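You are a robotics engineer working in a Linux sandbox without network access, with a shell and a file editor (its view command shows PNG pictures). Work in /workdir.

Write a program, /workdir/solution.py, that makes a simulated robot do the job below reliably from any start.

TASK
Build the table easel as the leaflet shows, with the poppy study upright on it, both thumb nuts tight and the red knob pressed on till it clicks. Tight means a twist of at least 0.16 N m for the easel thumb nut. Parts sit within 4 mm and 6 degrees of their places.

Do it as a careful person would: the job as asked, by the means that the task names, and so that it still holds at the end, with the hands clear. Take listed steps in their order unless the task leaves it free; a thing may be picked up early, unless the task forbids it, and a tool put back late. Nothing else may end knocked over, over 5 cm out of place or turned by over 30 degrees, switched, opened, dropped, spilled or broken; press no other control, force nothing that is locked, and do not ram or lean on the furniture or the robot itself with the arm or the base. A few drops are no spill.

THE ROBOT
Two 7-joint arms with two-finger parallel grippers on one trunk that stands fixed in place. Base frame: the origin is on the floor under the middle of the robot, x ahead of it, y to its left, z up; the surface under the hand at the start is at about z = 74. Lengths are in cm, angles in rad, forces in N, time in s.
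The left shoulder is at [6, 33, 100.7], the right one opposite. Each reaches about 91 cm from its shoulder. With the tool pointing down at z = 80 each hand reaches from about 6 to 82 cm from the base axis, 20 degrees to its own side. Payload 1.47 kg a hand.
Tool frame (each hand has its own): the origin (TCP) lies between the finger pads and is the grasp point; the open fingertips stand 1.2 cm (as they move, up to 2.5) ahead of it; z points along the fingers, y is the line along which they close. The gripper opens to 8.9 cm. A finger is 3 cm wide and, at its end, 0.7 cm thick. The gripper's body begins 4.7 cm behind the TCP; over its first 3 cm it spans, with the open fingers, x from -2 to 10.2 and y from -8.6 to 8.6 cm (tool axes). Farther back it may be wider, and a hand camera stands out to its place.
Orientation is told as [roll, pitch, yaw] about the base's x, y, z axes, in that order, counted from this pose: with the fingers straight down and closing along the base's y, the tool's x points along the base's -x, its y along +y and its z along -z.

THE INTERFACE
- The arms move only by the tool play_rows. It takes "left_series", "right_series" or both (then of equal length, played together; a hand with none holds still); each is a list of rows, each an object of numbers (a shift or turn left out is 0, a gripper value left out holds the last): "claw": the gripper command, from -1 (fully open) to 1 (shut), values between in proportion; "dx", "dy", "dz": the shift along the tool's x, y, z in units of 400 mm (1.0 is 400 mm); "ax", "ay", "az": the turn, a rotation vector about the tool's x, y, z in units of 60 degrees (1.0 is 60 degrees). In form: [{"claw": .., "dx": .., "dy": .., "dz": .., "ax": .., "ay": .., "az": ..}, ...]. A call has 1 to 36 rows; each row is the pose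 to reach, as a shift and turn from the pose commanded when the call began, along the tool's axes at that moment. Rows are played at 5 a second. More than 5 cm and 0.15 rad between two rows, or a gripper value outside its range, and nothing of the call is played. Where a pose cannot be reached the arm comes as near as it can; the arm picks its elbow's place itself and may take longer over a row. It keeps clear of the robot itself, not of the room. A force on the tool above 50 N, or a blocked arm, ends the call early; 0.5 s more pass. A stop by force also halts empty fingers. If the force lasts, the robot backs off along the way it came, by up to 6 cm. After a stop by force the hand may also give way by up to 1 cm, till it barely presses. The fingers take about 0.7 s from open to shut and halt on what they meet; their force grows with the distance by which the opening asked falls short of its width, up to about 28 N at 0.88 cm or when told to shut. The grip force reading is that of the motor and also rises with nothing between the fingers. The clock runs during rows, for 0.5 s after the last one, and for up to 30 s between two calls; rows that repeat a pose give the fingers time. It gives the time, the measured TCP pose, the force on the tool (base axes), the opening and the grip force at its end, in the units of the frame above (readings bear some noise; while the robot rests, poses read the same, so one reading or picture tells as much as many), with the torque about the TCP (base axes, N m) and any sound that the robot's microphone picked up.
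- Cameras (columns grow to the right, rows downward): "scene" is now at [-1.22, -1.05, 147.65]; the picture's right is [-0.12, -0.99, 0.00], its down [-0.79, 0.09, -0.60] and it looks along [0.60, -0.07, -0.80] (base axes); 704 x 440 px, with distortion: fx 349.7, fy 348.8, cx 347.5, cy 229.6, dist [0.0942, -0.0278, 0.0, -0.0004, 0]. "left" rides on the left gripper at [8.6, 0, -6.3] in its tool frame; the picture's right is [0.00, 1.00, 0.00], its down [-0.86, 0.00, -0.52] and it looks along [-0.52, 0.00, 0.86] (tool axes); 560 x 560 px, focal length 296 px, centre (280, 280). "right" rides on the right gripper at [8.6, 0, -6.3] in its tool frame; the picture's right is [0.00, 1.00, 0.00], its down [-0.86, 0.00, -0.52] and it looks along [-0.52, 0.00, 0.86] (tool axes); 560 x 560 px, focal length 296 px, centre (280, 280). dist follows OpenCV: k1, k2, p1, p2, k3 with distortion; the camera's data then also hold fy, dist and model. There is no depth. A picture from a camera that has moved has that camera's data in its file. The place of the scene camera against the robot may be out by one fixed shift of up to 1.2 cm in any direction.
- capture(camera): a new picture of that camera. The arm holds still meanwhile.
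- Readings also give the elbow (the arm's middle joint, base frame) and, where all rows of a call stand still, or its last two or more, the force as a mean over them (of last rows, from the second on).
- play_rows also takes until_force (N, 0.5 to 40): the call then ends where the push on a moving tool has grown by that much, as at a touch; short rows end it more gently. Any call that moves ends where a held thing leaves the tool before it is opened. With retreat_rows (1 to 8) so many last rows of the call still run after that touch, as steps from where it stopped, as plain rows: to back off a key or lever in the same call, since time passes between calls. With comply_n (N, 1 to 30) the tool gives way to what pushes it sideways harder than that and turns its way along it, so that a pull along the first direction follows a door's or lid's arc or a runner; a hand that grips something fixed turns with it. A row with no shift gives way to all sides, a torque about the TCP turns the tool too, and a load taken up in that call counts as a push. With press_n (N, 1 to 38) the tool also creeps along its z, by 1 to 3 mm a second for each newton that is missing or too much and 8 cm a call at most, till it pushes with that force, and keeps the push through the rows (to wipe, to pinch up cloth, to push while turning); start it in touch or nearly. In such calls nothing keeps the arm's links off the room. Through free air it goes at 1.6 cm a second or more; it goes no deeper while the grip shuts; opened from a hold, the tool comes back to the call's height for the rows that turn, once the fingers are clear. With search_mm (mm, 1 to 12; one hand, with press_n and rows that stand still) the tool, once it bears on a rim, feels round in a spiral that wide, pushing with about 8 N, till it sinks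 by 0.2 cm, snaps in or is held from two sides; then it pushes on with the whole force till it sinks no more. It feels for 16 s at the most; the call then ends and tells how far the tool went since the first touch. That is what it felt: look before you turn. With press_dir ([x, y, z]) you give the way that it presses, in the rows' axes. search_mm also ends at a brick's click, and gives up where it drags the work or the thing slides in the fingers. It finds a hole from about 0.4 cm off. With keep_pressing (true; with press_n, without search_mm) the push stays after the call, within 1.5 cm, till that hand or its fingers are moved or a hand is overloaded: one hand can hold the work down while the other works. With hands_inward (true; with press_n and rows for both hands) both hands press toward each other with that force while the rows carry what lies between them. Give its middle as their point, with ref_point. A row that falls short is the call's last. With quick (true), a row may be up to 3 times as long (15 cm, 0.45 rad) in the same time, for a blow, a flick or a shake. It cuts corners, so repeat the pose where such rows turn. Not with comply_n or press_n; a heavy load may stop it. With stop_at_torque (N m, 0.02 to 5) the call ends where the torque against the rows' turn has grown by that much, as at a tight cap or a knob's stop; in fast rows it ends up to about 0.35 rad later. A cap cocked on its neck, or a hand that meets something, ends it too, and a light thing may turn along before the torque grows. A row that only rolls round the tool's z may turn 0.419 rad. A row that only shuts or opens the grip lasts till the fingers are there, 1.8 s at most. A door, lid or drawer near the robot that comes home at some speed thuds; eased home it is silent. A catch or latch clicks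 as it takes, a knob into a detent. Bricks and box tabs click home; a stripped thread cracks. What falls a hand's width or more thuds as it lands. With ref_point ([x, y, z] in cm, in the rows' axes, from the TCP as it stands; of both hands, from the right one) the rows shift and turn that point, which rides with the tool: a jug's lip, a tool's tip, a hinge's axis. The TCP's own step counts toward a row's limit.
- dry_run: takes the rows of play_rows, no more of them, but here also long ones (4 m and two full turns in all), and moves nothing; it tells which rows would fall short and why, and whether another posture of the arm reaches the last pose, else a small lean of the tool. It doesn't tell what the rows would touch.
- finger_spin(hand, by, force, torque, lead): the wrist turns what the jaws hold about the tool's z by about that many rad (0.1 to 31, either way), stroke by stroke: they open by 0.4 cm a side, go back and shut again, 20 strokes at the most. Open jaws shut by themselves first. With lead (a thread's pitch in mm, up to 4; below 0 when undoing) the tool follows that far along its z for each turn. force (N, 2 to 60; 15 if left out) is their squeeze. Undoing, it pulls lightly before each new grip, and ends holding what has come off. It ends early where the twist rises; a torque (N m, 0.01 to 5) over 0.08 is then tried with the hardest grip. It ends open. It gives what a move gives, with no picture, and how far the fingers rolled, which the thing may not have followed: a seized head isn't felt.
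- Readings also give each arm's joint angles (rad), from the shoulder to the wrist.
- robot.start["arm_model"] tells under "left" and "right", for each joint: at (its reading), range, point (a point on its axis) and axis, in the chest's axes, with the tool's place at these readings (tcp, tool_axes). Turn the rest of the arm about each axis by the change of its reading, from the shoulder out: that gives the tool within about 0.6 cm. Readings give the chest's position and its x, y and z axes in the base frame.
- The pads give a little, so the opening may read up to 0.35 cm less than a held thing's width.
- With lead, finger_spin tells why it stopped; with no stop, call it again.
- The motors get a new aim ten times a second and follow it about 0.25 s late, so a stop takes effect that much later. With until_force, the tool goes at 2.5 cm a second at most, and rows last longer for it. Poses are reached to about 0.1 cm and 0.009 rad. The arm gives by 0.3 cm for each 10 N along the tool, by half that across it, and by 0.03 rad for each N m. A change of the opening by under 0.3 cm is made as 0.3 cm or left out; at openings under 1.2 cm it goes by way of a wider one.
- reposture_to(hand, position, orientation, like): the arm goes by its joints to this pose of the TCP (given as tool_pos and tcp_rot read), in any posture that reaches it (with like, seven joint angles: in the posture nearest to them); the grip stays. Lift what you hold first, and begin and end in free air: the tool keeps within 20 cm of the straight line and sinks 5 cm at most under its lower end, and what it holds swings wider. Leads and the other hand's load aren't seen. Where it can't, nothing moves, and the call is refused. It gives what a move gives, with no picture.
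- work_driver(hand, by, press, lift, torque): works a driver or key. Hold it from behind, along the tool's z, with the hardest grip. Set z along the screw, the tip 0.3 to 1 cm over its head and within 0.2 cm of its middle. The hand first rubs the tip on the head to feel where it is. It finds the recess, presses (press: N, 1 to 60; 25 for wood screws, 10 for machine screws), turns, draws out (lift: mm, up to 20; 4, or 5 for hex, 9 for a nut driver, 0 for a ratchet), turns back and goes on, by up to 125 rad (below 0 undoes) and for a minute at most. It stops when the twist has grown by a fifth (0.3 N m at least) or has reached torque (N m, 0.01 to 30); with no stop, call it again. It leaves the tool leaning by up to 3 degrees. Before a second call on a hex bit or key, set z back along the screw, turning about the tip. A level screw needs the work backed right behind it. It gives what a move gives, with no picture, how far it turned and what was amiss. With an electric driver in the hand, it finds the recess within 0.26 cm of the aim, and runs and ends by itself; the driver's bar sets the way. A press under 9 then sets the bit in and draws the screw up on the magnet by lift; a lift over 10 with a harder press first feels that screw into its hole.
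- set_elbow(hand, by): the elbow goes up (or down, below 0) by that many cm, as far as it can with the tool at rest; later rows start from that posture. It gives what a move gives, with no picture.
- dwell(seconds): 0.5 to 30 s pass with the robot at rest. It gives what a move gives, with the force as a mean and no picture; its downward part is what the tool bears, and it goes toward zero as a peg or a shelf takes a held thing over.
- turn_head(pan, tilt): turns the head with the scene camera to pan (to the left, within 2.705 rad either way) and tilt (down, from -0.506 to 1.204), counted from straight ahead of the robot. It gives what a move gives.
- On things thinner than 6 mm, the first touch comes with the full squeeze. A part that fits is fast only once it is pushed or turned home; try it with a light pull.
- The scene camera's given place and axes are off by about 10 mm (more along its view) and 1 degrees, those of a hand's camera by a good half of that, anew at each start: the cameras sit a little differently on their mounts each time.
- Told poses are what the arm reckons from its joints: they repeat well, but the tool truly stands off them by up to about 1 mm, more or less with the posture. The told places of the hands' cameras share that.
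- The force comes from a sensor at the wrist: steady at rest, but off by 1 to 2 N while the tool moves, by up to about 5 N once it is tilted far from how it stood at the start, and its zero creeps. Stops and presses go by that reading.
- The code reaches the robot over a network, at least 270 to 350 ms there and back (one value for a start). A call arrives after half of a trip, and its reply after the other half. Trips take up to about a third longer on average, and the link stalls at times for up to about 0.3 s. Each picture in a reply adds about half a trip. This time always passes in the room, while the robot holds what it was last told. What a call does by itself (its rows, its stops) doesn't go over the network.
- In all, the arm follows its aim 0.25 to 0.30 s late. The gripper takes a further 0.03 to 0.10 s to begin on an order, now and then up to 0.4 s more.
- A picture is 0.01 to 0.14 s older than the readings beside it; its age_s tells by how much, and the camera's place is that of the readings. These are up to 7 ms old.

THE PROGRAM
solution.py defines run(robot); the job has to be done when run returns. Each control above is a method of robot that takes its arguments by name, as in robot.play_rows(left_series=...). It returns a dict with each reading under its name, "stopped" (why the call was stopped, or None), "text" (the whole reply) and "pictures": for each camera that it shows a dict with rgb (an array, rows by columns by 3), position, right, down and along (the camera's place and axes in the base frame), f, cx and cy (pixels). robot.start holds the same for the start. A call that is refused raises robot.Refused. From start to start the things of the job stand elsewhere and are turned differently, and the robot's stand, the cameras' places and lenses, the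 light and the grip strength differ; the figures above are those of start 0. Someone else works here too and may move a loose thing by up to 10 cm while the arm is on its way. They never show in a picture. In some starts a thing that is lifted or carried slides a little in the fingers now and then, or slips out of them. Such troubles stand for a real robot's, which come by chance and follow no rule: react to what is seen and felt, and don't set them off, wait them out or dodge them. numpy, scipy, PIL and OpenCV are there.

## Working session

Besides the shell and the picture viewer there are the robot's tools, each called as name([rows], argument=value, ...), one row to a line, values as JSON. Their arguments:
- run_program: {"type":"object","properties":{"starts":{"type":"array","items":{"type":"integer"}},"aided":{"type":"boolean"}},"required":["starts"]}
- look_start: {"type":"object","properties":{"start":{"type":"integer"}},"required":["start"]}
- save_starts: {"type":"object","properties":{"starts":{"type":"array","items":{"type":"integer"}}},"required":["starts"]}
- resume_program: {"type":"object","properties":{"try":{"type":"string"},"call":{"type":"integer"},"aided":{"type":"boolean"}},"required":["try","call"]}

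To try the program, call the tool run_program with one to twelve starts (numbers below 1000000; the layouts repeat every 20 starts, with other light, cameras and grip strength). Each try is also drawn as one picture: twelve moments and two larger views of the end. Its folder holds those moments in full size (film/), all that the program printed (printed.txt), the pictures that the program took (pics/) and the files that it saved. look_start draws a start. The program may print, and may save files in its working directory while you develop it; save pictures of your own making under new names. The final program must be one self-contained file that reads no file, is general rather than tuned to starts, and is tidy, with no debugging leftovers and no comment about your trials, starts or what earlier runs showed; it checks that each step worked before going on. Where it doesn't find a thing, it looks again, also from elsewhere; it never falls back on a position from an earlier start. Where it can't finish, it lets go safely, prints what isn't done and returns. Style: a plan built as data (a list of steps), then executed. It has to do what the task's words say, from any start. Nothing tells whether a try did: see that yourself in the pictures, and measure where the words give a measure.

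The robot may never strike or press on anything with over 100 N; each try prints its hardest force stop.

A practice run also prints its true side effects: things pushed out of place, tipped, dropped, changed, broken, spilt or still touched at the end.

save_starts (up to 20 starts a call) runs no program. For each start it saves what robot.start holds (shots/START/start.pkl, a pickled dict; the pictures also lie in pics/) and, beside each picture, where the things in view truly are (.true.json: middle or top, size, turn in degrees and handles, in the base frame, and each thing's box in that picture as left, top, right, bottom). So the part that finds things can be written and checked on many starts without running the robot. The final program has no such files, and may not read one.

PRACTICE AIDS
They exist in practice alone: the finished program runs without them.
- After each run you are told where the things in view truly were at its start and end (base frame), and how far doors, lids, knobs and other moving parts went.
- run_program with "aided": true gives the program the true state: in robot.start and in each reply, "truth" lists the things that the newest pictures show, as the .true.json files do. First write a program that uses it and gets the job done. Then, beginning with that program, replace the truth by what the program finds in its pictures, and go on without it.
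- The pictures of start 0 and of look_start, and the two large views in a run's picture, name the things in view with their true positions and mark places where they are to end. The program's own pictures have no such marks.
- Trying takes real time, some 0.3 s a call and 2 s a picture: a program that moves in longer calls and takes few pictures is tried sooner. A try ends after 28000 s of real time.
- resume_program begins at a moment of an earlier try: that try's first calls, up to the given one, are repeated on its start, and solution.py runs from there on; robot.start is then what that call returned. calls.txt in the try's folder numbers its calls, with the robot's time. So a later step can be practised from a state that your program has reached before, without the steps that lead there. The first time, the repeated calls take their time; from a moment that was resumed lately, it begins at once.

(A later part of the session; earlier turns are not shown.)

```bash
cd /workdir; cat src/h_motion.py; cat src/c_hand.py
```

```text
# ---------------------------------------------------------------------------- planning moves

@dataclass(eq=False)
class Stance:
    """How an arm meets a part: the tool's pose there, and its pose and posture on the approach."""
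    arm: Arm
    grip: Grip
    T: np.ndarray
    hover: np.ndarray
    q: np.ndarray
    cost: float
    tag: int = 0

    def sweep(self):
        """The room that the arm takes from the approach to the part."""
        linkage, way = self.arm.linkage, self.hover[:3, 3] - self.T[:3, 3]
        q = np.vstack([self.q, linkage.follow(self.q[None], self.T[None])[0]])
        hand = hand_boxes(self.grip.width + 2 * self.grip.play)
        return linkage.links(q) + hand.at(along(self.T, way, np.linspace(0, 1, 4)))


def seconds(q, other):
    """About how long an arm takes between two postures."""
    return abs(q - other).max(-1) / 0.75


class Mover:
    """Plans and makes the arms' moves through free air."""

    def __init__(self, robot, scene):
        self.scene = scene
        self.arms = [Arm(robot, "left"), Arm(robot, "right")]
        self.trunk = Boxes.of(((-12, -50, 60), (15, 50, 76)), ((-10, -9, 60), (6, 9, 160)), *(
            arm.linkage.shoulder + [(-8, -8, -27), (8, 8, 8)] for arm in self.arms))
        self.random = np.random.default_rng(1)

    def other(self, arm):
        return self.arms[arm is self.arms[0]]

    def obstacles(self, arm):
        return self.scene.room() + self.scene.boxes([arm.load])

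    def postures(self, arm, tools, obstacles, way=None):
        """The easiest clear posture for each tool pose, and its cost: infinite if there is none.
        With a way, the posture is that for the pose shifted by it, and must lead back."""
        best, costs = np.zeros((len(tools), 7)), np.full(len(tools), np.inf)
        if not len(tools):
            return best, costs
        linkage = arm.linkage
        index, q = linkage.solve(tools)
        cost = np.zeros(len(index))
        for share in (0, 0.5, 1) if len(index) and way is not None else [0] * bool(len(index)):
            if share:
                q, reached = linkage.follow(q, along(tools[index], way, [share])[:, 0], 5)
                cost[~reached] = np.inf
            room = linkage.gaps(q, obstacles)
            cost += np.where(room > 1, 0.05 * (3 - room), np.inf)
            cost += linkage.strain(q)[0] / (1 if way is None else 3)
        cost += 0.08 * seconds(q, arm.joints)
        for k in np.argsort(-cost):
            best[index[k]], costs[index[k]] = q[k], cost[k]
        return best, costs

    def stances(self, wishes, parts, way, things):
        """Stances for the wishes (arm, grip) on a part at any of its poses, coming from way and
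        clear of the things' boxes. Each is tagged with the index of its pose."""
        room = self.scene.room() + self.trunk
        shares = np.linspace(0, 1, int(np.linalg.norm(way) / 2.5) + 2)
        clear = {}
        for grip in {grip: None for _, grip in wishes}:
            hand = hand_boxes(grip.width + 2 * grip.play) + hand_boxes(grip.width)[:4]
            tools = np.reshape(parts, (-1, 4, 4)) @ grip.T
            tags = np.flatnonzero((tools[:, 2, 2] < 0.05) & (hand.gaps(tools, room, 0.2) > 0.05))
            gaps = hand.gaps(along(tools[tags], way, shares), things, 1.3).reshape(-1, len(shares))
            clear[grip] = [(tag, tools[tag], grip.cost + 1.5 * max(0.7 - gap.min(), 0))
                           for tag, gap in zip(tags, gaps) if gap.min() > 0.08 and gap[-1] > 0.6]
        found = []
        for arm in self.arms:
            options = [(grip, *entry) for who, grip in wishes if who is arm for entry in clear[grip]]
            q, costs = self.postures(arm, np.array([o[2] for o in options]),
                                     self.scene.room() + things, way)
            found += [Stance(arm, grip, T, pose(way) @ T, q[k], cost + costs[k], tag)
                      for k, (grip, tag, T, cost) in enumerate(options) if costs[k] < np.inf]
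        return sorted(found, key=lambda stance: stance.cost)

    def gaps(self, arm, q, obstacles):
        """Tool poses for the postures, and the least gap between arm and obstacles in each."""
        tools = arm.linkage.forward(q)[0]
        return tools, np.minimum(arm.hand().gaps(tools, obstacles + self.trunk, 3.5),
                                 arm.linkage.gaps(q, obstacles, 3.5))

    def passable(self, arm, a, b, obstacles):
        """Whether the joints can go straight from one posture to another. The gap to the
        obstacles may be small near the ends and must be wide between them."""
        tools, gaps = self.gaps(arm, np.linspace(a, b, int(abs(b - a).max() / 0.05) + 3), obstacles)
        gone = np.r_[0, np.cumsum(np.linalg.norm(np.diff(tools[:, :3, 3], axis=0), axis=1))]
        needed = np.minimum(gaps[0] + 0.15 * gone, gaps[-1] + 0.15 * (gone[-1] - gone))
        return (gaps > np.minimum(needed - np.clip(needed / 2, 0.05, 0.4), 3.2)).all()

    def raised(self, arm, q):
        """The posture, and the same with the hand higher up or drawn in."""
        T = arm.linkage.forward(q[None])[0][0]
        inward = unit((arm.linkage.shoulder - T[:3, 3]) * (1, 1, 0))
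        ways = [7 * Z, 15 * Z + 4 * inward, 24 * Z + 12 * inward, 4 * Z - 12 * T[:3, 2],
                8 * Z + 12 * inward, -5 * T[:3, 2], 10 * Z + 8 * X]
        goals = np.array([pose(way) @ T for way in ways])
        others, reached = arm.linkage.follow(np.tile(q, (len(goals), 1)), goals, 10)
        return np.vstack([q, others[reached]])

    def exposure(self, arm, q):
        """For each posture, how near the load is to being carried off the table top: 0 to 1."""
        kind = arm.load.kind
        x, _, z, _ = (arm.linkage.forward(q)[0] @ arm.load.local @ np.r_[kind.middle, 1]).T
        margin = x - self.scene.near_edge - 0.4 * kind.half.max() - 0.25 * (z - TABLE)
        return 1 / (1 + np.exp(margin / 2.5))

    def route(self, arm, q, obstacles):
        """The quickest clear list of postures that leads to q, or None. Loads stay over the
        table where they can."""
        linkage, random, n = arm.linkage, self.random, 90
        starts, ends = self.raised(arm, arm.joints), self.raised(arm, q)
        share = np.clip(random.uniform(-0.2, 1.2, (n, 1)) + random.normal(0, 0.3, (n, 7)), 0, 1)
        mixed = (1 - share) * random.choice(starts, n) + share * random.choice(ends, n)
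        mixed[:, 1] -= random.uniform(0, 0.7, n)
        mixed[:, 0] += random.normal(0, 0.2, n)
        nodes = np.vstack([starts[1:], ends[1:], np.clip(mixed, linkage.low, linkage.high)])
        nodes = np.vstack([arm.joints, q, nodes[self.gaps(arm, nodes, obstacles)[1] > 2.5]])
        costs = 1.2 + seconds(nodes[:, None], nodes) + 0.05 * abs(nodes[:, None] - nodes).sum(2)
        if arm.load:
            middles = (nodes[:, None] + nodes).reshape(-1, 7) / 2
            risk = self.exposure(arm, middles).reshape(costs.shape)
            costs *= 1 + 2 * risk + risk.diagonal() + risk.diagonal()[:, None]
        passable = functools.cache(lambda a, b: self.passable(arm, nodes[a], nodes[b], obstacles))
        for _ in range(400):
            lengths, onward = dijkstra(costs, indices=1, return_predecessors=True)
            if lengths[0] == np.inf:
                break
            route = [0]
            while route[-1] != 1:
                route.append(onward[route[-1]])
            closed = next((leg for leg in zip(route, route[1:]) if not passable(*leg)), None)
            if closed is None:
                return nodes[route[1:]]
            costs[closed] = costs[closed[::-1]] = np.inf
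        return None

    def go(self, arm, goal, q):
        """Swings the arm to a pose and posture; tells whether there was a clear way."""
        route = self.route(arm, q, self.obstacles(arm) + self.other(arm).boxes())
        for stop in [] if route is None else route:
            arm.swing(stop, goal if np.array_equal(stop, q) else None)
        return route is not None

    def travel(self, arm, goal, q, needed=Boxes(), opening=WIDE_OPEN):
        """Takes the tool to the goal in posture q. The other arm makes way unless it is engaged;
        needed is further room that it must not take up. An empty hand travels wide open, or with
        the given opening where it would not fit otherwise."""
        other = self.other(arm)
        self.withdraw(arm)
        fixed = self.obstacles(arm) + (other.boxes() if other.engaged else Boxes())
        if not arm.load and hand_boxes(WIDE_OPEN).at(goal).touch(fixed, 1.2):
            arm.set_fingers(min(opening, arm.opening))
        else:
            self.spread(arm)
        there = arm.linkage.links(q[None]) + arm.hand().at(goal)
        crowded = (there + needed).touch(other.boxes(), 2.5) and not other.engaged
        if crowded or not self.go(arm, goal, q):
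            if not other.engaged:
                self.retire(other, there + needed)
            if there.touch(other.boxes()) or not self.go(arm, goal, q):
                raise NoWay(f"there is no clear way for the {arm.side} arm")
        self.spread(arm)

    def attempt_travel(self, arm, goal, q):
        """Travels if there is a way, and tells whether there was."""
        try:
            self.travel(arm, goal, q)
            return True
        except NoWay as trouble:
            LOG("no way:", trouble)
            return False

    def spread(self, arm):
        """Opens an empty hand wide, out of its camera's way, where there is room."""
        obstacles = self.obstacles(arm) + self.other(arm).boxes()
        if not arm.load and not hand_boxes(WIDE_OPEN).at(arm.tool).touch(obstacles, 0.8):
            arm.set_fingers(WIDE_OPEN)

    def retire(self, arm, taken=Boxes(), first_try=True):
        """Takes an arm to its own side, out of the taken room; the other goes first if it bars
        the way."""
        self.withdraw(arm)
        spots = (32, 44, 108), (27, 58, 112), (15, 66, 116)
        for margin, (x, y, z) in itertools.product((2.5, 0.1), spots):
            spot = pose((x, np.sign(arm.linkage.shoulder[1]) * y, z), DOWN)
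            if gap(spot, arm.tool)[0] < 3 and not arm.boxes().touch(taken, margin):
                return
            obstacles = self.obstacles(arm) + self.other(arm).boxes() + taken.grown(margin - 1)
            tools = np.array([spot @ turn(Z, k * PI / 6) for k in range(12)])
            q, costs = self.postures(arm, tools, obstacles)
            costs[arm.hand().gaps(tools, obstacles) < 1] = np.inf
            best = np.argmin(costs + 0.3 * seconds(q, arm.joints))
            if costs[best] < np.inf and self.go(arm, tools[best], q[best]):
                return
        if not first_try or self.other(arm).engaged:
            raise NoWay(f"the {arm.side} arm cannot make way")
        self.retire(self.other(arm), first_try=False)
        self.withdraw(arm, 2.5)
        self.retire(arm, taken, False)

    def withdraw(self, arm, wanted=0.5):
        """Backs the hand out in a straight line, if it stands close to anything."""
        obstacles = self.obstacles(arm) + self.other(arm).boxes()
        now = arm.hand().at(arm.tool).clearance(obstacles).min()
        if now >= wanted:
            return
        back, inward = -arm.tool[:3, 2], unit((arm.linkage.shoulder - arm.tool[:3, 3]) * (1, 1, 0))
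        lengths, options = np.arange(1.0, 21.0), []
        for rank, way in enumerate(unit([back, Z, back + Z, back + 0.5 * inward, Z + inward, inward])):
            tools = along(arm.tool, way, lengths)
            q, reached = arm.linkage.follow(np.tile(arm.joints, (len(tools), 1)), tools, 8)
            gaps, links = arm.hand().gaps(tools, obstacles), arm.linkage.gaps(q, obstacles)
            worst = np.minimum.accumulate(np.where(reached, np.minimum(gaps, links), -9))
            merit = np.minimum(gaps, 2.2) + 8 * np.minimum(worst - min(now, 0.25), 0)
            options += zip(merit - 0.03 * lengths - 0.1 * rank, tools)
        arm.move(max(options, key=lambda option: option[0])[1], step=2.5)

    def crossed(self, arm, q, taken):
        """For each posture, whether the taken room lies between it and the arm's own side."""
        outward = -np.sign(arm.linkage.shoulder[1] * arm.linkage.axes[0, 2])
        swung = (q[:, None] - np.outer([0.15, 0.3, 0.5], [outward, 0.3, 0, 0, 0, 0, 0])).reshape(-1, 7)
        return self.gaps(arm, swung, taken)[1].reshape(-1, 3).min(1) < 2.5

    def viewpoint(self, arm, point, taken, flaw, reach=(15, 25), heights=(0.25, 1.15)):
        """A tool pose and posture from which the arm's camera sees a point, with the arm clear of
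        the taken room. flaw(tool) rates what the picture would lack."""
        n, random = 800, self.random
        bearing, height = random.uniform(-PI, PI, n), random.uniform(*heights, n)
        out = np.column_stack([np.cos(bearing) * np.cos(height), np.sin(bearing) * np.cos(height),
                               np.sin(height)])
        sight = unit(random.normal(size=(n, 3)) * 0.12 - out)
        right = unit(np.cross(random.normal(size=(n, 3)) * 0.8 - Z, sight))
        cameras = np.tile(SAME, (n, 1, 1))
        cameras[:, :3] = np.stack([right, np.cross(sight, right), sight,
                                   point + out * random.uniform(*reach, (n, 1))], 2)
        tools = np.vstack([[arm.tool], cameras @ inv(CAMERA)])
        obstacles = self.obstacles(arm) + taken
        hand = arm.hand() + hand_boxes(1.5)[:8]
        clear = (hand.gaps(tools, obstacles + self.trunk, 2.5) > 2.2) & (tools[:, 2, 2] < 0.1)
        here = clear[0] and not arm.linkage.links(arm.joints[None]).touch(obstacles, 1.5)
        tools = tools[1:][clear[1:]][:250]
        q, costs = self.postures(arm, tools, obstacles + taken.grown(1.5))
        costs += 0.3 + 0.05 * seconds(q, arm.joints) + 3 * self.crossed(arm, q, taken)
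        costs += 2 * ((q[:, 5] < -1.1) & (tools[:, 2, 2] > -0.2))    # the robot shuns this posture
        options = [(costs[k] + flaw(tools[k]), tools[k], q[k])
                   for k in np.argsort(costs)[:30] if costs[k] < np.inf]
        options += [(flaw(arm.tool), arm.tool, None)] * bool(here)
        LOG("viewpoints", len(tools), len(options), np.sort([o[0] for o in options])[:3])
        return [option[1:] for option in sorted(options, key=lambda option: option[0])]

    def take_viewpoint(self, arm, *arguments, **options):
        """Goes to the best viewpoint that there is a way to; tells whether there was any."""
        return any(q is None or self.attempt_travel(arm, tool, q)
                   for tool, q in self.viewpoint(arm, *arguments, **options)[:6])


# ---------------------------------------------------------------------------- the gripper

DOWN = np.diag([-1.0, 1.0, -1.0])
CAMERA = shift(8.62, 0, -6.28) @ turn(Y, -0.5439) @ turn(Z, PI / 2)
WIDE_OPEN = 8.9
TIP_CORNER = 1.35
DRIFT = (0.08, 0.003)    # how far a tool truly stands off its told pose, in cm and rad


def finger_reach(opening):
    """How far the fingertips stand ahead of the TCP; they swing on 5.5 cm links."""
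    return np.sqrt(5.5 ** 2 - (opening / 2 - 0.904) ** 2) - 2.954


def hand_boxes(opening):
    """The gripper in its tool frame: fingertips, pads, knuckles, body, and last the camera."""
    tip, pad = finger_reach(opening), opening / 2
    fingers = [((-wide, side * pad, tip - root), (wide, side * (pad + thick), tip - end))
               for wide, thick, root, end in ((TIP_CORNER, 0.65, 0.3, 0), (1.6, 0.65, 1.3, 0.3),
                                              (1.6, 1.25, 3.7, 1.3), (1.3, 2.2, 5.0, 3.7))
               for side in (-1, 1)]
    links = 6 + 0.3 * opening
    return Boxes.of(*fingers, ((-1.3, -links, -9.5), (1.3, -pad, tip - 5)),
                    ((-1.3, pad, -9.5), (1.3, links, tip - 5)),
                    ((-2.1, -4, -7.7), (2.1, 4, -4.7)), ((-3.8, -5, -15), (3.8, 5, -7.7)),
                    ((-5.8, -3, -11.7), (-3.3, 3, -8)), ((-4.2, -4.2, -29), (4.2, 4.2, -15)),
                    ((3.5, -0.7, -12.5), (6.5, 0.7, -9.3)), ((6.5, -0.7, -10.5), (8.5, 0.7, -7.8)),
                    ((7.5, -1.5, -9.4), (11.0, 1.5, -5.8)))
```

```bash
cd /workdir; cat src/e_arm.py; cat devrun.py; cat x_stress.py
```

```text
# ---------------------------------------------------------------------------- the arms

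class Trouble(Exception):
    """A step did not go as planned."""


class NoWay(Trouble):
    """No move could be planned."""


class Impasse(Exception):
    """A step went wrong in such a way that another attempt could do harm."""


class Linkage:
    """The kinematics of one arm, for many postures at once."""
    WRISTS = ((0.0, 1.3), (1.5, 1.0), (-1.5, 1.0), (0.0, -0.7))
    NATURAL = np.array([0.0, 0.0, 0.5, 0.0, 0.12, 0.0, 0.0])
    MARGIN = np.array([0.4, 0.4, 0.4, 0.7, 0.4, 0.4, 0.4])
    LEVER = 25.0

    def __init__(self, start, side):
        model = start["arm_model"][side]
        chest = pose(start["chest position"], Rotation.from_matrix(
            np.transpose(start["chest axes"])).as_matrix())
        self.zero = np.array(model["at"], float)
        self.points = moved(chest, model["point"])
        self.axes = unit(model["axis"]) @ chest[:3, :3].T
        self.tool = chest @ pose(model["tcp"], Rotation.from_matrix(
            np.transpose(model["tool_axes"])).as_matrix())
        self.shoulder = self.points[0]
        self.low, self.high = np.transpose(model["range"]) + [[0.1], [-0.1]]
        self.low[1], self.low[3], self.high[3] = -0.8, 0.45, 3.0
        self.screws = np.zeros((7, 4, 4))
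        self.screws[:, :3, :3] = np.cross(np.eye(3), self.axes[:, None])
        self.screws[:, :3, 3] = np.cross(self.points, self.axes)

    def forward(self, q):
        """Tool poses, and each joint's point and axis."""
        angle = (q - self.zero)[..., None, None]
        steps = (np.eye(4) + np.sin(angle) * self.screws
                 + (1 - np.cos(angle)) * (self.screws @ self.screws))
        for k in range(1, 7):
            steps[:, k] = steps[:, k - 1] @ steps[:, k]
        turned = steps[..., :3, :3]
        return (steps[:, 6] @ self.tool, (turned @ self.points[..., None])[..., 0]
                + steps[..., :3, 3], (turned @ self.axes[..., None])[..., 0])

    def strain(self, q):
        """How awkward the postures are, and the slope of that."""
        over = np.maximum(q - self.high + self.MARGIN, 0) + np.minimum(q - self.low - 0.4, 0)
        flat = np.maximum(0.45 - abs(q[:, 5]), 0)
        slope = 2 * self.NATURAL * q + 8 * over
        slope[:, 5] -= 8 * flat * np.sign(q[:, 5])
        return (self.NATURAL * q ** 2 + 4 * over ** 2).sum(1) + 4 * flat ** 2, slope

    def follow(self, q, goals, rounds=8, relax=0.0):
        """Postures near q that reach the goals, and whether they do."""
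        for k in range(rounds + 1):
            T, points, axes = self.forward(q)
            error = np.hstack([(goals[:, :3, 3] - T[:, :3, 3]) / self.LEVER, Rotation.from_matrix(
                goals[:, :3, :3] @ T[:, :3, :3].transpose(0, 2, 1)).as_rotvec()])
            if k == rounds:
                return q, np.linalg.norm(error, axis=1) < 0.004
            J = np.concatenate([np.cross(axes, T[:, None, :3, 3] - points) / self.LEVER, axes], 2)
            drift = -relax * self.strain(q)[1] * (k < rounds - 4)
            error -= (drift[:, None] @ J)[:, 0]
            step = drift + (J @ np.linalg.solve(J.transpose(0, 2, 1) @ J + 5e-4 * np.eye(6),
                                                error[..., None]))[..., 0]
            q = q + step / np.maximum(abs(step).max(1, keepdims=True) / 0.45, 1)
            if relax and k < rounds // 3:
                q[:, 6] = wrapped(q[:, 6])
                q[:, :6] = np.clip(q[:, :6], self.low[:6], self.high[:6])
            else:
                q = np.clip(q, self.low, self.high)

    def solve(self, goals):
        """Easy postures for the goals: the goals' indices and the postures."""
        wrist = goals[:, :3, 3] - 22 * goals[:, :3, 2] - self.shoulder
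        index = np.repeat(np.flatnonzero(np.linalg.norm(wrist, axis=1) < 74), len(self.WRISTS))
        q = np.tile([0, 0.1, 0, 1.5, 0, 0, 0], (len(index), 1))
        if not len(index):
            return index, q
        q[:, 0] = np.arctan2(wrist[index, 1], wrist[index, 0]) * np.sign(self.axes[0, 2])
        q[:, 4:6] = np.tile(self.WRISTS, (len(index) // len(self.WRISTS), 1))
        T, _, axes = self.forward(q)
        now, wanted = T[:, :3, 0], goals[index, :3, 0]
        q[:, 6] = np.arctan2((np.cross(now, wanted) * axes[:, 6]).sum(1), (now * wanted).sum(1))
        q, reached = self.follow(q, goals[index], 30, relax=0.15)
        return index[reached], q[reached]

    def gaps(self, q, obstacles, enough=3.0):
        """The least gap between the links and the obstacles in each posture."""
        return self.links(q).clearance(obstacles, enough).reshape(-1, 4).min(1)

    def links(self, q):
        """Four boxes for each posture: upper arm, two parts of the forearm, wrist."""
        T, p, axes = self.forward(q)
        back = T[:, :3, 2]
        elbow_end = p[:, 3] + 0.45 * (p[:, 4] - p[:, 3])
        a = np.stack([p[:, 1], p[:, 3], elbow_end, p[:, 5]], 1)
        b = np.stack([p[:, 3], elbow_end, p[:, 5], T[:, :3, 3] - 24.7 * back], 1)
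        along = unit(b - a)
        across = unit(np.cross(axes[:, [3, 3, 3, 5]], along))
        half = np.zeros(a.shape) + [[6.5, 8.5, 6.0], [6.0, 8.5, 5.0], [5.0, 5.5, 3.5], [4.6, 6.0, 4.2]]
        half[..., 2] += np.linalg.norm(b - a, axis=2) / 2
        return Boxes((a + b) / 2, np.stack([across, np.cross(along, across), along], 3), half)


class Arm:
    """One arm with its gripper and camera."""

    def __init__(self, robot, side):
        self.robot, self.side = robot, side
        self.linkage = Linkage(robot.start, side)
        self.load, self.grip = None, None
        self.engaged = False    # whether it has brought its load to the easel and must stay there
        self.clicked = False    # whether its load has been heard to click into place
        self.read(robot.start)
        self.aim = self.tool
        told = robot.start["pictures"][side]
        axes = Rotation.from_matrix(np.transpose([told[key] for key in ("right", "down", "along")]))
        self.mount = Guess(inv(self.tool) @ pose(told["position"], axes.as_matrix()),
                           cm=(0.45, 0.45, 0.9), rad=0.01)

    def read(self, reply):
        self.reply = reply
        value = {key.removeprefix(self.side + "_"): v for key, v in reply.items()}
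        self.tool = pose(value["tool_pos"],
                         Rotation.from_euler("xyz", value["tcp_rot"]).as_matrix() @ DOWN)
        self.chain = [self.tool]
        self.joints = np.array(value["joint angles"], float)
        self.opening = float(value["opening"])
        self.force = np.array(value["contact_force"], float)

    def command(self, name, **arguments):
        """Makes a call; tells whether it was taken."""
        try:
            self.read(getattr(self.robot, name)(**arguments))
        except self.robot.Refused as refusal:
            LOG("refused", name, refusal)
            return False
        LOG("  ", self.side, name, self.reply["stopped"], "force", self.force, "opening", self.opening)
        self.clicked |= any(word in str(self.reply.get("heard")) for word in ("click", "snap"))
        if self.load and "left the tool" in (self.reply["stopped"] or ""):
            self.aim = self.tool
            raise Trouble(f"the {self.load.kind.name} slipped out of the fingers")
        return True

    def play(self, poses, opening=None, **options):
        """Plays the poses as rows; tells whether the last one was reached."""
        for first in range(0, len(poses), 36):
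            rows = []
            for T in poses[first:first + 36]:
                twist = to_twist(inv(self.aim) @ T) / np.repeat([40, PI / 3], 3)
                rows.append(dict(zip(("dx", "dy", "dz", "ax", "ay", "az"), map(float, twist))))
                if opening is not None:
                    rows[-1]["claw"] = float(np.clip(1 - 2 * opening / WIDE_OPEN, -1, 1))
            if not self.command("play_rows", **{f"{self.side}_series": rows}, **options):
                raise Trouble(f"a move of the {self.side} arm was refused")
            distance, angle = gap(T, self.tool)
            self.aim = self.tool if self.reply["stopped"] or distance > 0.17 or angle > 0.015 else T
            if self.reply["stopped"] or distance > 0.6 or angle > 0.04:
                return False
        return True

    def path(self, *goals, step=3.5, start=None):
        poses = [self.aim if start is None else start]
        for goal in goals:
            distance, angle = gap(poses[-1], goal)
            n = int(max(distance / step, angle / 0.11)) + 1
            poses += between(poses[-1], goal, np.arange(1, n + 1) / n)
        return poses[1:]

    def move(self, *goals, step=3.5, opening=None, **options):
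        return self.play(self.path(*goals, step=step), opening, **options)

    def press(self, way, force, **options):
        """Lets the tool creep along a way till it presses with a force."""
        self.play([self.aim], press_n=force, press_dir=(way @ self.aim[:3, :3]).tolist(), **options)
        self.aim = self.tool

    def set_fingers(self, opening):
        if abs(opening - self.opening) > 0.25:
            self.play([self.aim], opening)

    def swing(self, q, goal=None):
        """Goes straight by the joints to a posture. The robot keeps to that way only where it is
        near a straight line, so a wide swing is made in two halves. So is a refused one, unless it
        is short enough to be played as rows."""
        tools = self.linkage.forward(np.linspace(self.joints, q, 9))[0]
        goal = tools[-1] if goal is None else goal
        angles = Rotation.from_matrix(goal[:3, :3] @ DOWN).as_euler("xyz")
        bulge = tools[:, :3, 3] - np.linspace(tools[0, :3, 3], tools[-1, :3, 3], 9)
        wide = np.linalg.norm(bulge, axis=1).max() > 9
        if not wide and self.command("reposture_to", hand=self.side, position=goal[:3, 3].tolist(),
                                     orientation=angles.tolist(), like=q.tolist()):
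            self.aim = goal
        elif wide or abs(q - self.joints).max() > 0.45:
            self.swing((self.joints + q) / 2)
            self.swing(q, goal)
        else:
            self.move(*tools[2:-1:2], goal)
        meant, taken = self.linkage.forward(np.array([q, self.joints]))[1]
        if (self.reply["stopped"] or gap(goal, self.tool)[0] > 1.0
                or np.linalg.norm(meant - taken, axis=1).max() > 8):
            self.aim = self.tool
            raise Trouble(f"the {self.side} arm was stopped or went astray")

    def holds(self):
        """Whether the fingers are still as far apart as their load is wide."""
        return self.opening > self.grip.width - 0.5

    def hand(self, opening=None):
        """The gripper and what it holds, in the tool frame."""
        boxes = hand_boxes(self.opening if opening is None else opening)
        if self.load:
            boxes += self.load.shape.hull.at(self.load.local)
        return boxes

    def boxes(self):
        return self.linkage.links(self.joints[None]) + self.hand().at(self.tool)

    def capture(self, other):
        """A picture. The other arm may stand in it."""
        picture = self.robot.capture(camera=self.side)["pictures"][self.side]
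        self.chain = [self.tool, Guess(SAME, *DRIFT)]
        robot = hand_boxes(self.opening)[:-3].grown(0.1).at(self.tool)
        robot += other.linkage.links(other.joints[None])
        robot += hand_boxes(other.opening).grown(0.15).at(other.tool)
        return View(picture, self.chain + [self.mount], robot)


# development harness, appended to the sources by mk.py
import pickle, time, traceback, os
_F = open("dbg.txt", "w"); _ROBOT = [None]; _N = [0]
def _fmt(x):
    if isinstance(x, np.ndarray): return np.array2string(x, precision=3, suppress_small=True, max_line_width=300).replace("\n", "")
    if isinstance(x, (float, np.floating)): return f"{x:.3f}"
    if isinstance(x, (tuple, list)): return "[" + " ".join(map(_fmt, x)) + "]"
    return str(x)
def LOG(*a):
    r = _ROBOT[0]; _F.write(f"{r.n:4d} {r.t:6.1f} " + " ".join(map(_fmt, a)) + "\n"); _F.flush()
def SHOW(views, sightings):
    _N[0] += 1
    out = []
    for v in views:
        out.append((v.call, [(s.linearise([])[0].astype('f4'), s.miss.astype('f4'), s.trust.astype('f4')) for s in sightings if s.view is v and len(s)]))
    with open("show.pkl", "ab") as f: pickle.dump((_N[0], out), f)
    return f"#{_N[0]}"
_capture = Arm.capture
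def _cap(self, other):
    if _ROBOT[0].t > 2700: raise Impasse("dev time limit")
    v = _capture(self, other); v.call = _ROBOT[0].n; return v
Arm.capture = _cap
def save_state(b, name):
    sc = b.scene; ref = lambda c: None if c is None else ('base' if c is sc.base else c.side)
    st = dict(things=[(ref(t.carrier), None if t.guess is None else (t.guess.T, t.guess.nominal), t.offset, t.seat) for t in sc.things],
              top=sc.top, bare=sc.bare, edge=sc.near_edge, site=b.site, built={k: sc.things.index(t) for k, t in b.built.items()},
              mounts=[a.mount.T for a in b.arms], model={**{k: _START[k] for k in ("arm_model", "chest position", "chest axes")}},
              pos=[_ROBOT[0].last[s + "_tool_pos"] for s in ("left", "right")], call=_ROBOT[0].n)
    pickle.dump(st, open(f"state_{name.replace(' ', '_')}.pkl", "wb")); LOG("STATE", name)
def load_state(b, st):
    sc = b.scene
    for t, (c, g, o, seat) in zip(sc.things, st["things"]):
        t.carrier = sc.base if c == 'base' else None; t.offset = o; t.seat = seat
        if g is not None: t.guess = Guess(g[1]); t.guess.T = g[0]
    sc.top, sc.bare, sc.near_edge, b.site = st["top"], st["bare"], st["edge"], st["site"]
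    sc.rate_cells()
    b.built = {k: sc.things[i] for k, i in st["built"].items()}
    for a, T in zip(b.arms, st["mounts"]): a.mount.T = T if abs(T[:3, 3]).max() > 5 else CAMERA @ T
def run(robot):
    global _START
    robot = _ROBOT[0] = Logged(robot); st = None
    if RESUME:
        st = pickle.load(open(RESUME, "rb")); robot.start = {**st["model"], **robot.start}; robot.n = st["call"]
        robot.start["pictures"] = {s: dict(position=[0, 0, 0], right=X, down=Y, along=Z) for s in ("left", "right")}
    _START = robot.start
    b = Builder(robot); done = None
    try:
        if st: load_state(b, st)
        else: b.take_stock(); save_state(b, "stock")
        for step in PLAN:
            if step.name in b.built: continue
            LOG("==== STEP", step.name)
            b.do(step); done = step.name; save_state(b, step.name)
            if step.name == UNTIL: break
    except (Trouble, Impasse) as e:
        LOG("GAVE UP", traceback.format_exc()); print("trouble:", e)
    except Exception as e:
        LOG("CRASH", traceback.format_exc()); print("crash:", repr(e))
    if not UNTIL:
        try: b.stand_down()
        except Exception as e: LOG("CRASH", traceback.format_exc()); print("crash:", repr(e))
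    print("done up to", done, "t", robot.t, "wall", round(time.time() - robot.t0))
# development only: fault injection, to practise the recovery (never part of the final program)
ODDS = dict(pin=0.35, washer=0.4, nut=0.35, study=0.5, clamp=0.4, knob=0.5, pot=0.35, beaker=0.35,
            brace=0.15, upright=0.25, mast=0.3, rail=0.3, ledge=0.25)
_RND = []; _DROPPED = set()
def rnd():
    if not _RND: _RND.append(np.random.default_rng(int(abs(np.sum(_START["pictures"]["left"]["rgb"][::7, ::7].astype(int))))))
    return _RND[0]
def drop(arm, how):
    LOG("INJECT drop", arm.load.kind.name, how, arm.load.T[:3, 3])
    name = arm.load.kind.name; _DROPPED.add(arm.load)
    arm.play([arm.aim], min(arm.grip.width + 1.0, WIDE_OPEN))
    raise Trouble(f"the {name} slipped out of the fingers")
_take = Handler.take
def take(self, thing, stance):
    arm = stance.arm; arm.doomed = False
    if thing in _DROPPED or rnd().random() > ODDS[thing.kind.name]: return _take(self, thing, stance)
    if rnd().random() < 0.33:
        ok = _take(self, thing, stance); arm.doomed = ok; return ok
    way = thing.exit
    if not self.grasp(thing, stance): return False
    arm.move(pose(unit(way)) @ arm.aim, pose(way * rnd().uniform(0.37, 1)) @ arm.aim)
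    drop(arm, "lift")
Handler.take = take
_swing = Arm.swing
def swing(self, q, goal=None):
    if self.load and getattr(self, "doomed", False):
        self.doomed = False
        _swing(self, self.joints + rnd().uniform(0.1, 0.7) * (q - self.joints))
        drop(self, "swing")
    return _swing(self, q, goal)
Arm.swing = swing
def _cap(self, other):
    if _ROBOT[0].t > 3300: raise Impasse("dev time limit")
    v = _capture(self, other); v.call = _ROBOT[0].n; return v
Arm.capture = _cap
_save = save_state
def save_state(b, name):
    with contextlib.suppress(ValueError): _save(b, name)
_do = Builder.do
def do(self, step):
    sc = self.scene
    mine = [t for t in sc.movable() if t.kind.name == step.kind]
    if mine and rnd().random() < 0.1:
        t = mine[0]
        for _ in range(50):
            a, r = rnd().uniform(0, 2 * PI), rnd().uniform(2, 10); m = pose(moved(t.T, t.kind.middle))
            T = shift(r * np.cos(a), r * np.sin(a), 0) @ m @ turn(Z, rnd().uniform(-0.4, 0.4)) @ inv(m) @ t.T
            if not t.shape.hull.at(T).touch(sc.boxes([t]), 1.5) and T[0, 3] < 75:
                LOG("INJECT shift", step.kind, t.T[:3, 3], T[:3, 3]); t.set(T); break
    try: _do(self, step)
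    except Impasse as e:
        LOG("STRESS FAIL", step.name, e); print("failed:", step.name, e)
        if step.kind in ("base", "upright", "ledge", "mast", "rail") or "dev time" in str(e): raise
        self.stand_down()
        for t in [t for t in sc.every(step.kind) if not t.carrier and (not t.guess or not t.level)][:1]: sc.things.remove(t)
        self.built[step.name] = sc.base
Builder.do = do
```

```bash
cd /workdir; cat > e10.py <<'EOF'
from ed import *
sub('g_scene.py','''        steady = body.touch(others, 0.4) or thing.kind.settled(T)[2] < 0.12
        return 0.05 if steady else 0.2
''','''        if thing.kind.settled(T)[2] < 0.12:
            return 0.05
        return 0.08 if body.touch(others, 0.4) else 0.2
''')
sub('g_scene.py','''            lying = Guess(place, (0.2, 0.2, 0.02), (0.002, 0.002, 0.05))
            best = max(best, rate(lying, rest, best.likeness, True))
''','''            height = (moved(best.T, kind.middle) - moved(place @ rest, kind.middle))[2]
            for rise, doubt, level in ((0, 0.02, True), (height, 0.3, False)):
                lying = Guess(pose(rise * Z) @ place, (0.2, 0.2, doubt), (0.002, 0.002, 0.05))
                best = max(best, rate(lying, rest, best.likeness, level))
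''')
sub('f_parts.py','''        + grips([(0, 0, 0.3)], -Z, (X,), 2.2, FAR, corner=True) + slanted((-0.75, 0, 1.3), X, 2.2)),
        (SAME, turn(X, 0.11) @ ON_BACK), axis=Z),''','''        + grips([(0, 0, 0.3)], -Z, (X,), 2.2, FAR, corner=True)
        + slanted((-0.75, 0, 1.3), X, 2.2) + slanted((-0.75, 0, 1.9), X, 2.2, -Z)),
        (SAME, turn(X, 0.11) @ ON_BACK, OVER), axis=Z),''')
EOF
python3 e10.py; cat fdrop.py; cat fake.py; cat r1.py; cat r2.py
```

```text
"""fake planner: each kind is dropped in each way of lying, near its place or near its seat, just before its step"""
from fake import *
import copy
def trial(n,only,reps):
    r=Fake(load(n)); b=r.b=FB(r); b.robot=r; sc=b.scene; sc.measure=lambda views,things,*a,**k:[[] for t in things]; sc.confirms=lambda *a:True
    M,th,sc.bare,sc.top,sc.near_edge=pickle.load(open(f'v/scene{n}.pkl','rb'))
    for t,(name,T) in zip(sc.things,th): t.set(T)
    rnd=np.random.default_rng(n); seen=set(); b.survey=lambda *a:[]; sc.review=lambda *a:None
    for step in PLAN:
        kind=KINDS[step.kind]
        if step.kind not in seen and step.kind not in('base','study') and (not only or step.kind in only):
            seen.add(step.kind)
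            for k,rest in list(enumerate(kind.rests))*reps:
                saved=[(t.carrier,t.guess and copy.copy(t.guess),t.offset,t.seat,t.level,t.exit) for t in sc.things],dict(b.built),dict(r.state)
                th=[t for t in sc.loose() if t.kind is kind][0]; p=moved(th.T,kind.middle) if rnd.random()<.7 else sc.base.T[:3,3]; sig=3.
                while 1:
                    T=shift(*(p[:2]+rnd.normal(size=2)*sig),TABLE)@turn(Z,rnd.uniform(0,7))@rest; sig*=1.03
                    if not kind.shape.body.at(T).touch(sc.boxes([th]),0.02) and moved(T,kind.middle)[0]>sc.near_edge+1: break
                th.set(T,level=False); t0=time.time(); s0=r.t; ev=[]; at=th.T[:2,3].round(); r.hits=[]
                ho=b.hand_over; b.hand_over=lambda *a:(ev.append('H'),ho(*a))[1]
                sd=b.set_down; b.set_down=lambda a,s:(ev.append(a.load.kind.name[:3]),sd(a,s))
                try: b.do(step); res='ok'
                except Impasse as e: res=str(e)
                del b.hand_over,b.set_down
                print(n,step.kind,k,at,res,ev,r.hits or '','t',round(r.t-s0),'cpu',round(time.time()-t0),flush=True)
                for t,s in zip(sc.things,saved[0]): t.carrier,t.guess,t.offset,t.seat,t.level,t.exit=s
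                b.built=saved[1]; r.state=saved[2]
                for a in b.arms: a.read(r.state); a.aim=a.tool; a.load=None; a.engaged=False
        b.do(step)
    b.stand_down()
VERB[0]=2*sys.argv.count('-v'); trial(int(sys.argv[1]),[a for a in sys.argv[2:] if a!='-v'],1)
"""plans whole jobs against a kinematic stand-in for the robot, without pictures"""
from dev import *
import traceback
VERB=[0]; T0=[0.]
def LOG(*a):
    if VERB[0]>1 or VERB[0] and a[0] in('grasp','clearing','relay','regrip','making room','hand over','base track','rehearsed','drag','seating','viewpoints','viewpoint failed:','====',"retire","TROUBLE"): print('   ',round(T0[0]),*[np.round(x,2).tolist() if isinstance(x,(float,np.ndarray,np.floating)) else x for x in a])
def SHOW(*a): return ''
exec(compile(source(),'all.py','exec')); open('all.py','w').write(source())
class Fake:
    class Refused(Exception): pass
    def __init__(s,start):
        s.start=start; s.state={k:v for k,v in start.items() if k not in('pictures','text')}; s.state['stopped']=None; s.state['text']=''; s.state['heard']='snap'; s.t=0; s.L={k:Linkage(start,k) for k in('left','right')}; s.short=0; s.hits=[]; s.risk=s.carry=0
    def put(s,side,T,q):
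        s.state[side+'_tool_pos']=T[:3,3].copy(); s.state[side+'_tcp_rot']=Rotation.from_matrix(T[:3,:3]@DOWN).as_euler('xyz'); s.state[side+'_joint angles']=q; T0[0]=s.t; return dict(s.state)
    def hit(s,side,q,what):
        arm=s.b.arms[side=='right']; o=s.b.other(arm); things=[t for t in s.b.scene.things if t.guess and t is not arm.load and not(t.carrier is not None and t.carrier is arm.load)]
        tools=s.L[side].forward(q)[0]
        for name,B in [(t.kind.name,t.shape.hull.at(t.T)) for t in things]+[('room',s.b.scene.room()),('other',o.boxes())]:
            g=min(arm.hand().gaps(tools,B).min(),s.L[side].gaps(q,B).min())
            if g<0.0: s.hits.append((what,name,round(float(g),2))); LOG('====','HIT',side,name,np.minimum(arm.hand().gaps(tools,B),s.L[side].gaps(q,B)).round(1))
    def reposture_to(s,hand,position,orientation,like):
        s.hit(hand,np.linspace(s.state[hand+'_joint angles'],like,30),'swing')
        arm=s.b.arms[hand=='right']
        if arm.load: s.risk+=s.b.exposure(arm,np.linspace(arm.joints,like,10)).mean()*(1.1+seconds(np.array(like),arm.joints)); s.carry+=1.1+seconds(np.array(like),arm.joints)
        s.t+=1.1+seconds(np.array(like),np.array(s.state[hand+'_joint angles']))
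        return s.put(hand,pose(position,Rotation.from_euler('xyz',orientation).as_matrix()@DOWN),np.array(like))
    def play_rows(s,until_force=None,**k):
        side='left' if 'left_series' in k else 'right'; arm=s.b.arms[side=='right']; q=arm.joints[None]; rows=k[side+'_series']; s.t+=1+.2*len(rows)
        for r in rows:
            T=arm.aim@from_twist(np.array([r[c] for c in('dx','dy','dz','ax','ay','az')])*np.repeat([40,PI/3],3)); q,ok=s.L[side].follow(q,T[None])
            if not ok[0]: s.short+=1; print('      row falls short',side,T[:3,3].round(1),q.round(2)); break
        if 'claw' in r: s.state[side+'_opening']=max(4.45*(1-r['claw']),s.width if r['claw']>.99 else 0)
        return s.put(side,T,q[0])
    def finger_spin(s,hand,**k): s.t+=150; return dict(s.state,stopped='torque asked for')
class FB(Builder):
    def look(s,*arms): s.robot.t+=.4*len(arms); return []
    def still_there(s,*a): return True
    def examine(s,*a): return True
    def check_base(s): return []
    def screw_down(s,step,stance): s.watch(step,step.gates[-1],stance); s.line_up(step,step.gates[-1],stance); s.robot.t+=150
    def grasp(s,thing,stance): s.robot.width=stance.grip.width; return super().grasp(thing,stance)
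def job(n):
    r=Fake(load(n)); b=r.b=FB(r); b.robot=r; sc=b.scene; sc.measure=lambda views,things,*a,**k:[[] for t in things]; sc.confirms=lambda *a:True
    M,th,sc.bare,sc.top,sc.near_edge=pickle.load(open(f'v/scene{n}.pkl','rb'))
    for t,(name,T) in zip(sc.things,th): assert t.kind.name==name; t.set(T)
    sc.base.guess=Guess(sc.base.T); sc.base.offset=SAME
    t0=time.time(); events=[]
    sh=b.take_up
    def take_up(thing,*a): events.append(thing.kind.name); return sh(thing,*a)
    b.take_up=take_up; mr=b.make_room; b.make_room=lambda:(events.append('['),mr(),events.append(']')); ho=b.hand_over; b.hand_over=lambda *a:(events.append('HAND'),ho(*a))[1]
    dr=b.drag
    def drag(track): events.append('DRAG'); return dr(track)
    b.drag=drag
    try:
        for step in PLAN: LOG('====',step.name); b.do(step)
        res='ok'
    except (Trouble,Impasse) as e:
        res=f'{step.name}: {e}'
        if VERB[0]: traceback.print_exc(limit=-3)
    print(n,res,'| site',np.round(b.site,2) if b.site is not None else None,'t',round(r.t),'cpu',round(time.time()-t0),'short',r.short,'risk %.0f/%.0f'%(r.risk,r.carry),r.hits,events,flush=True)
    return b
def plot(b,label=''):
    S=5; im=np.full((100*S,130*S,3),255,np.uint8); P=lambda c:np.int32(np.c_[(55-c[:,1])*S,(105-c[:,0])*S])
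    ii,jj=np.nonzero(b.scene.bare); pts=P(np.c_[Chart.ORIGIN[0]+ii*.3,Chart.ORIGIN[1]+jj*.3]); ok=((pts>=0)&(pts<(130*S-2,100*S-2))).all(1)
    for d in((0,0),(0,1),(1,0),(1,1)): im[pts[ok,1]+d[0],pts[ok,0]+d[1]]=225
    for t in b.scene.known():
        for c in t.shape.hull.at(t.T).corners(): cv2.polylines(im,[cv2.convexHull(P(c))],True,(0,0,200) if t.carrier else (150,60,0),1,cv2.LINE_AA)
        if not t.carrier: cv2.putText(im,t.kind.name[:4],tuple(P(t.T[None,:3,3])[0]+(4,-4)),0,.35,(0,0,0),1)
    for a in b.arms:
        for c in a.boxes().corners(): cv2.polylines(im,[cv2.convexHull(P(c))],True,(0,170,0),1,cv2.LINE_AA)
    cv2.putText(im,label,(5,15),0,.5,(0,0,0),1); return im
if __name__=='__main__':
    a=sys.argv[1:]; VERB[0]=a.count('-v'); a=[int(x) for x in a if x!='-v']
    for n in a or [n for n in range(20) if os.path.exists(f'v/scene{n}.pkl')]: b=job(n); cv2.imwrite(f'v/fk{n}.png',plot(b,str(n)))
from rp import *
VERB[0]=0
def case(run,state,name,a,b,k=0,least=0.67,verb=0):
    R=Replay(run); B=R.state(state); sc=B.scene
    th=[t for t in sc.loose() if t.kind.name==name][k]
    views=[R.view(n) for n in R.captures(a,b)]
    t0=time.time(); VERB[0]=verb; old=th.T; th.guess=None; ok=sc.find(th,views,True,least); VERB[0]=0
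    print(run,name,len(views),'views',ok,'was',old[:3,3].round(1),*( (th.T[:3,3].round(2),th.T[2,:3].round(2),th.level) if ok else ()),'cpu',round(time.time()-t0,1))
    return R,B,th
if __name__=='__main__':
    for k in (0,1):
        R,B,th=case('022_start64','left_brace','pin',239,250,k)
        if th.guess:
            t0=time.time(); p=B.picks(th,list(itertools.product(B.arms,th.kind.grips+th.makeshifts))); print(len(th.makeshifts),len(p),[(s.arm.side,round(s.cost,1)) for s in p[:5]],time.time()-t0)
    case('022_start66','left_thumb_nut','study',490,501)
    case('022_start72','water_pot','beaker',570,575,verb=1)
"""stock-taking replay, and anyhow-finds of every kind from the survey views"""
from rp import *
VERB[0]=0
for run in sys.argv[1:]:
    R=Replay(run); B=R.state('stock'); sc=B.scene; n=pickle.load(open(f'{R.d}/state_stock.pkl','rb'))['call']
    views=[R.view(k) for k in R.captures(0,n)]
    ref=[t.T for t in sc.things]; out=[]; t0=time.time()
    for t in sc.things[1:]: t.guess=None
    sc.take_stock(views,False)
    for t in sc.things[1:]:
        if not t.guess: out.append(('MISSING',t.kind.name)); continue
        if not any(o.kind is t.kind and t.kind.like(t.T,T,0.5,0.21 if t.kind.axis is not None else 0.1) for o,T in zip(sc.things,ref)): out.append(('DIFF',t.kind.name,min(np.round(gap(t.T,T),2).tolist() for o,T in zip(sc.things,ref) if o.kind is t.kind)))
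    B=R.state('stock'); sc.refine(views); ref=[t.T for t in sc.things]; t1=time.time()
    for t,T in zip(sc.things,ref):
        if t.kind.grips and t is not sc.base:
            keep=(t.guess,t.offset); t.guess=None
            if not sc.find(t,views,True,0.6): out.append(('lost',t.kind.name))
            elif not t.kind.like(t.T,T,0.5,0.26 if t.kind.axis is not None else 0.15): out.append(('wrong',t.kind.name,np.round(gap(t.T,T),2),t.T[2,:3].round(1)))
            t.guess,t.offset=keep; t.level=True
    print(run,len(views),round(t1-t0),round(time.time()-t1),out,flush=True)
```

```bash
cd /workdir; sed -i 's/slanted((-0.75, 0, 1.9), X, 2.2, -Z)/slanted((-0.75, 0, 1.05), X, 2.2, -Z)/' src/f_parts.py
sed -i "s/return dict(s.state,stopped='torque asked for')/return {**s.state,'stopped':'torque asked for','fingers rolled':37}/" fake.py
(timeout 500 python3 fdrop.py 0 knob 2>&1 | tail -5) & (timeout 500 python3 fdrop.py 3 knob 2>&1 | tail -5; cat > r11.py <<'EOF'
from r1 import *
for k in (0,1): case('023_start103','right_washer','nut',1343,1354,k)
EOF
python3 r11.py); wait
```

```text
3 knob 0 [38.  2.] ok []  t 28 cpu 1
3 knob 1 [44. 12.] ok ['kno']  t 54 cpu 2
3 knob 2 [45. -1.] ok ['kno', 'kno']  t 98 cpu 3
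0 knob 0 [44. 12.] ok []  t 33 cpu 1
0 knob 1 [ 54. -13.] ok ['kno']  t 65 cpu 2
0 knob 2 [37.  6.] ok ['kno', 'kno']  t 107 cpu 5
023_start103 nut 7 views True was [ 39.6 -36.7  74. ] [ 39.62 -36.54  74.02] [-0.  0.  1.] True cpu 1.9
023_start103 nut 7 views True was [ 49.2 -49.1  74. ] [ 60.67 -57.52  75.3 ] [-0.  0. -1.] True cpu 0.7
```

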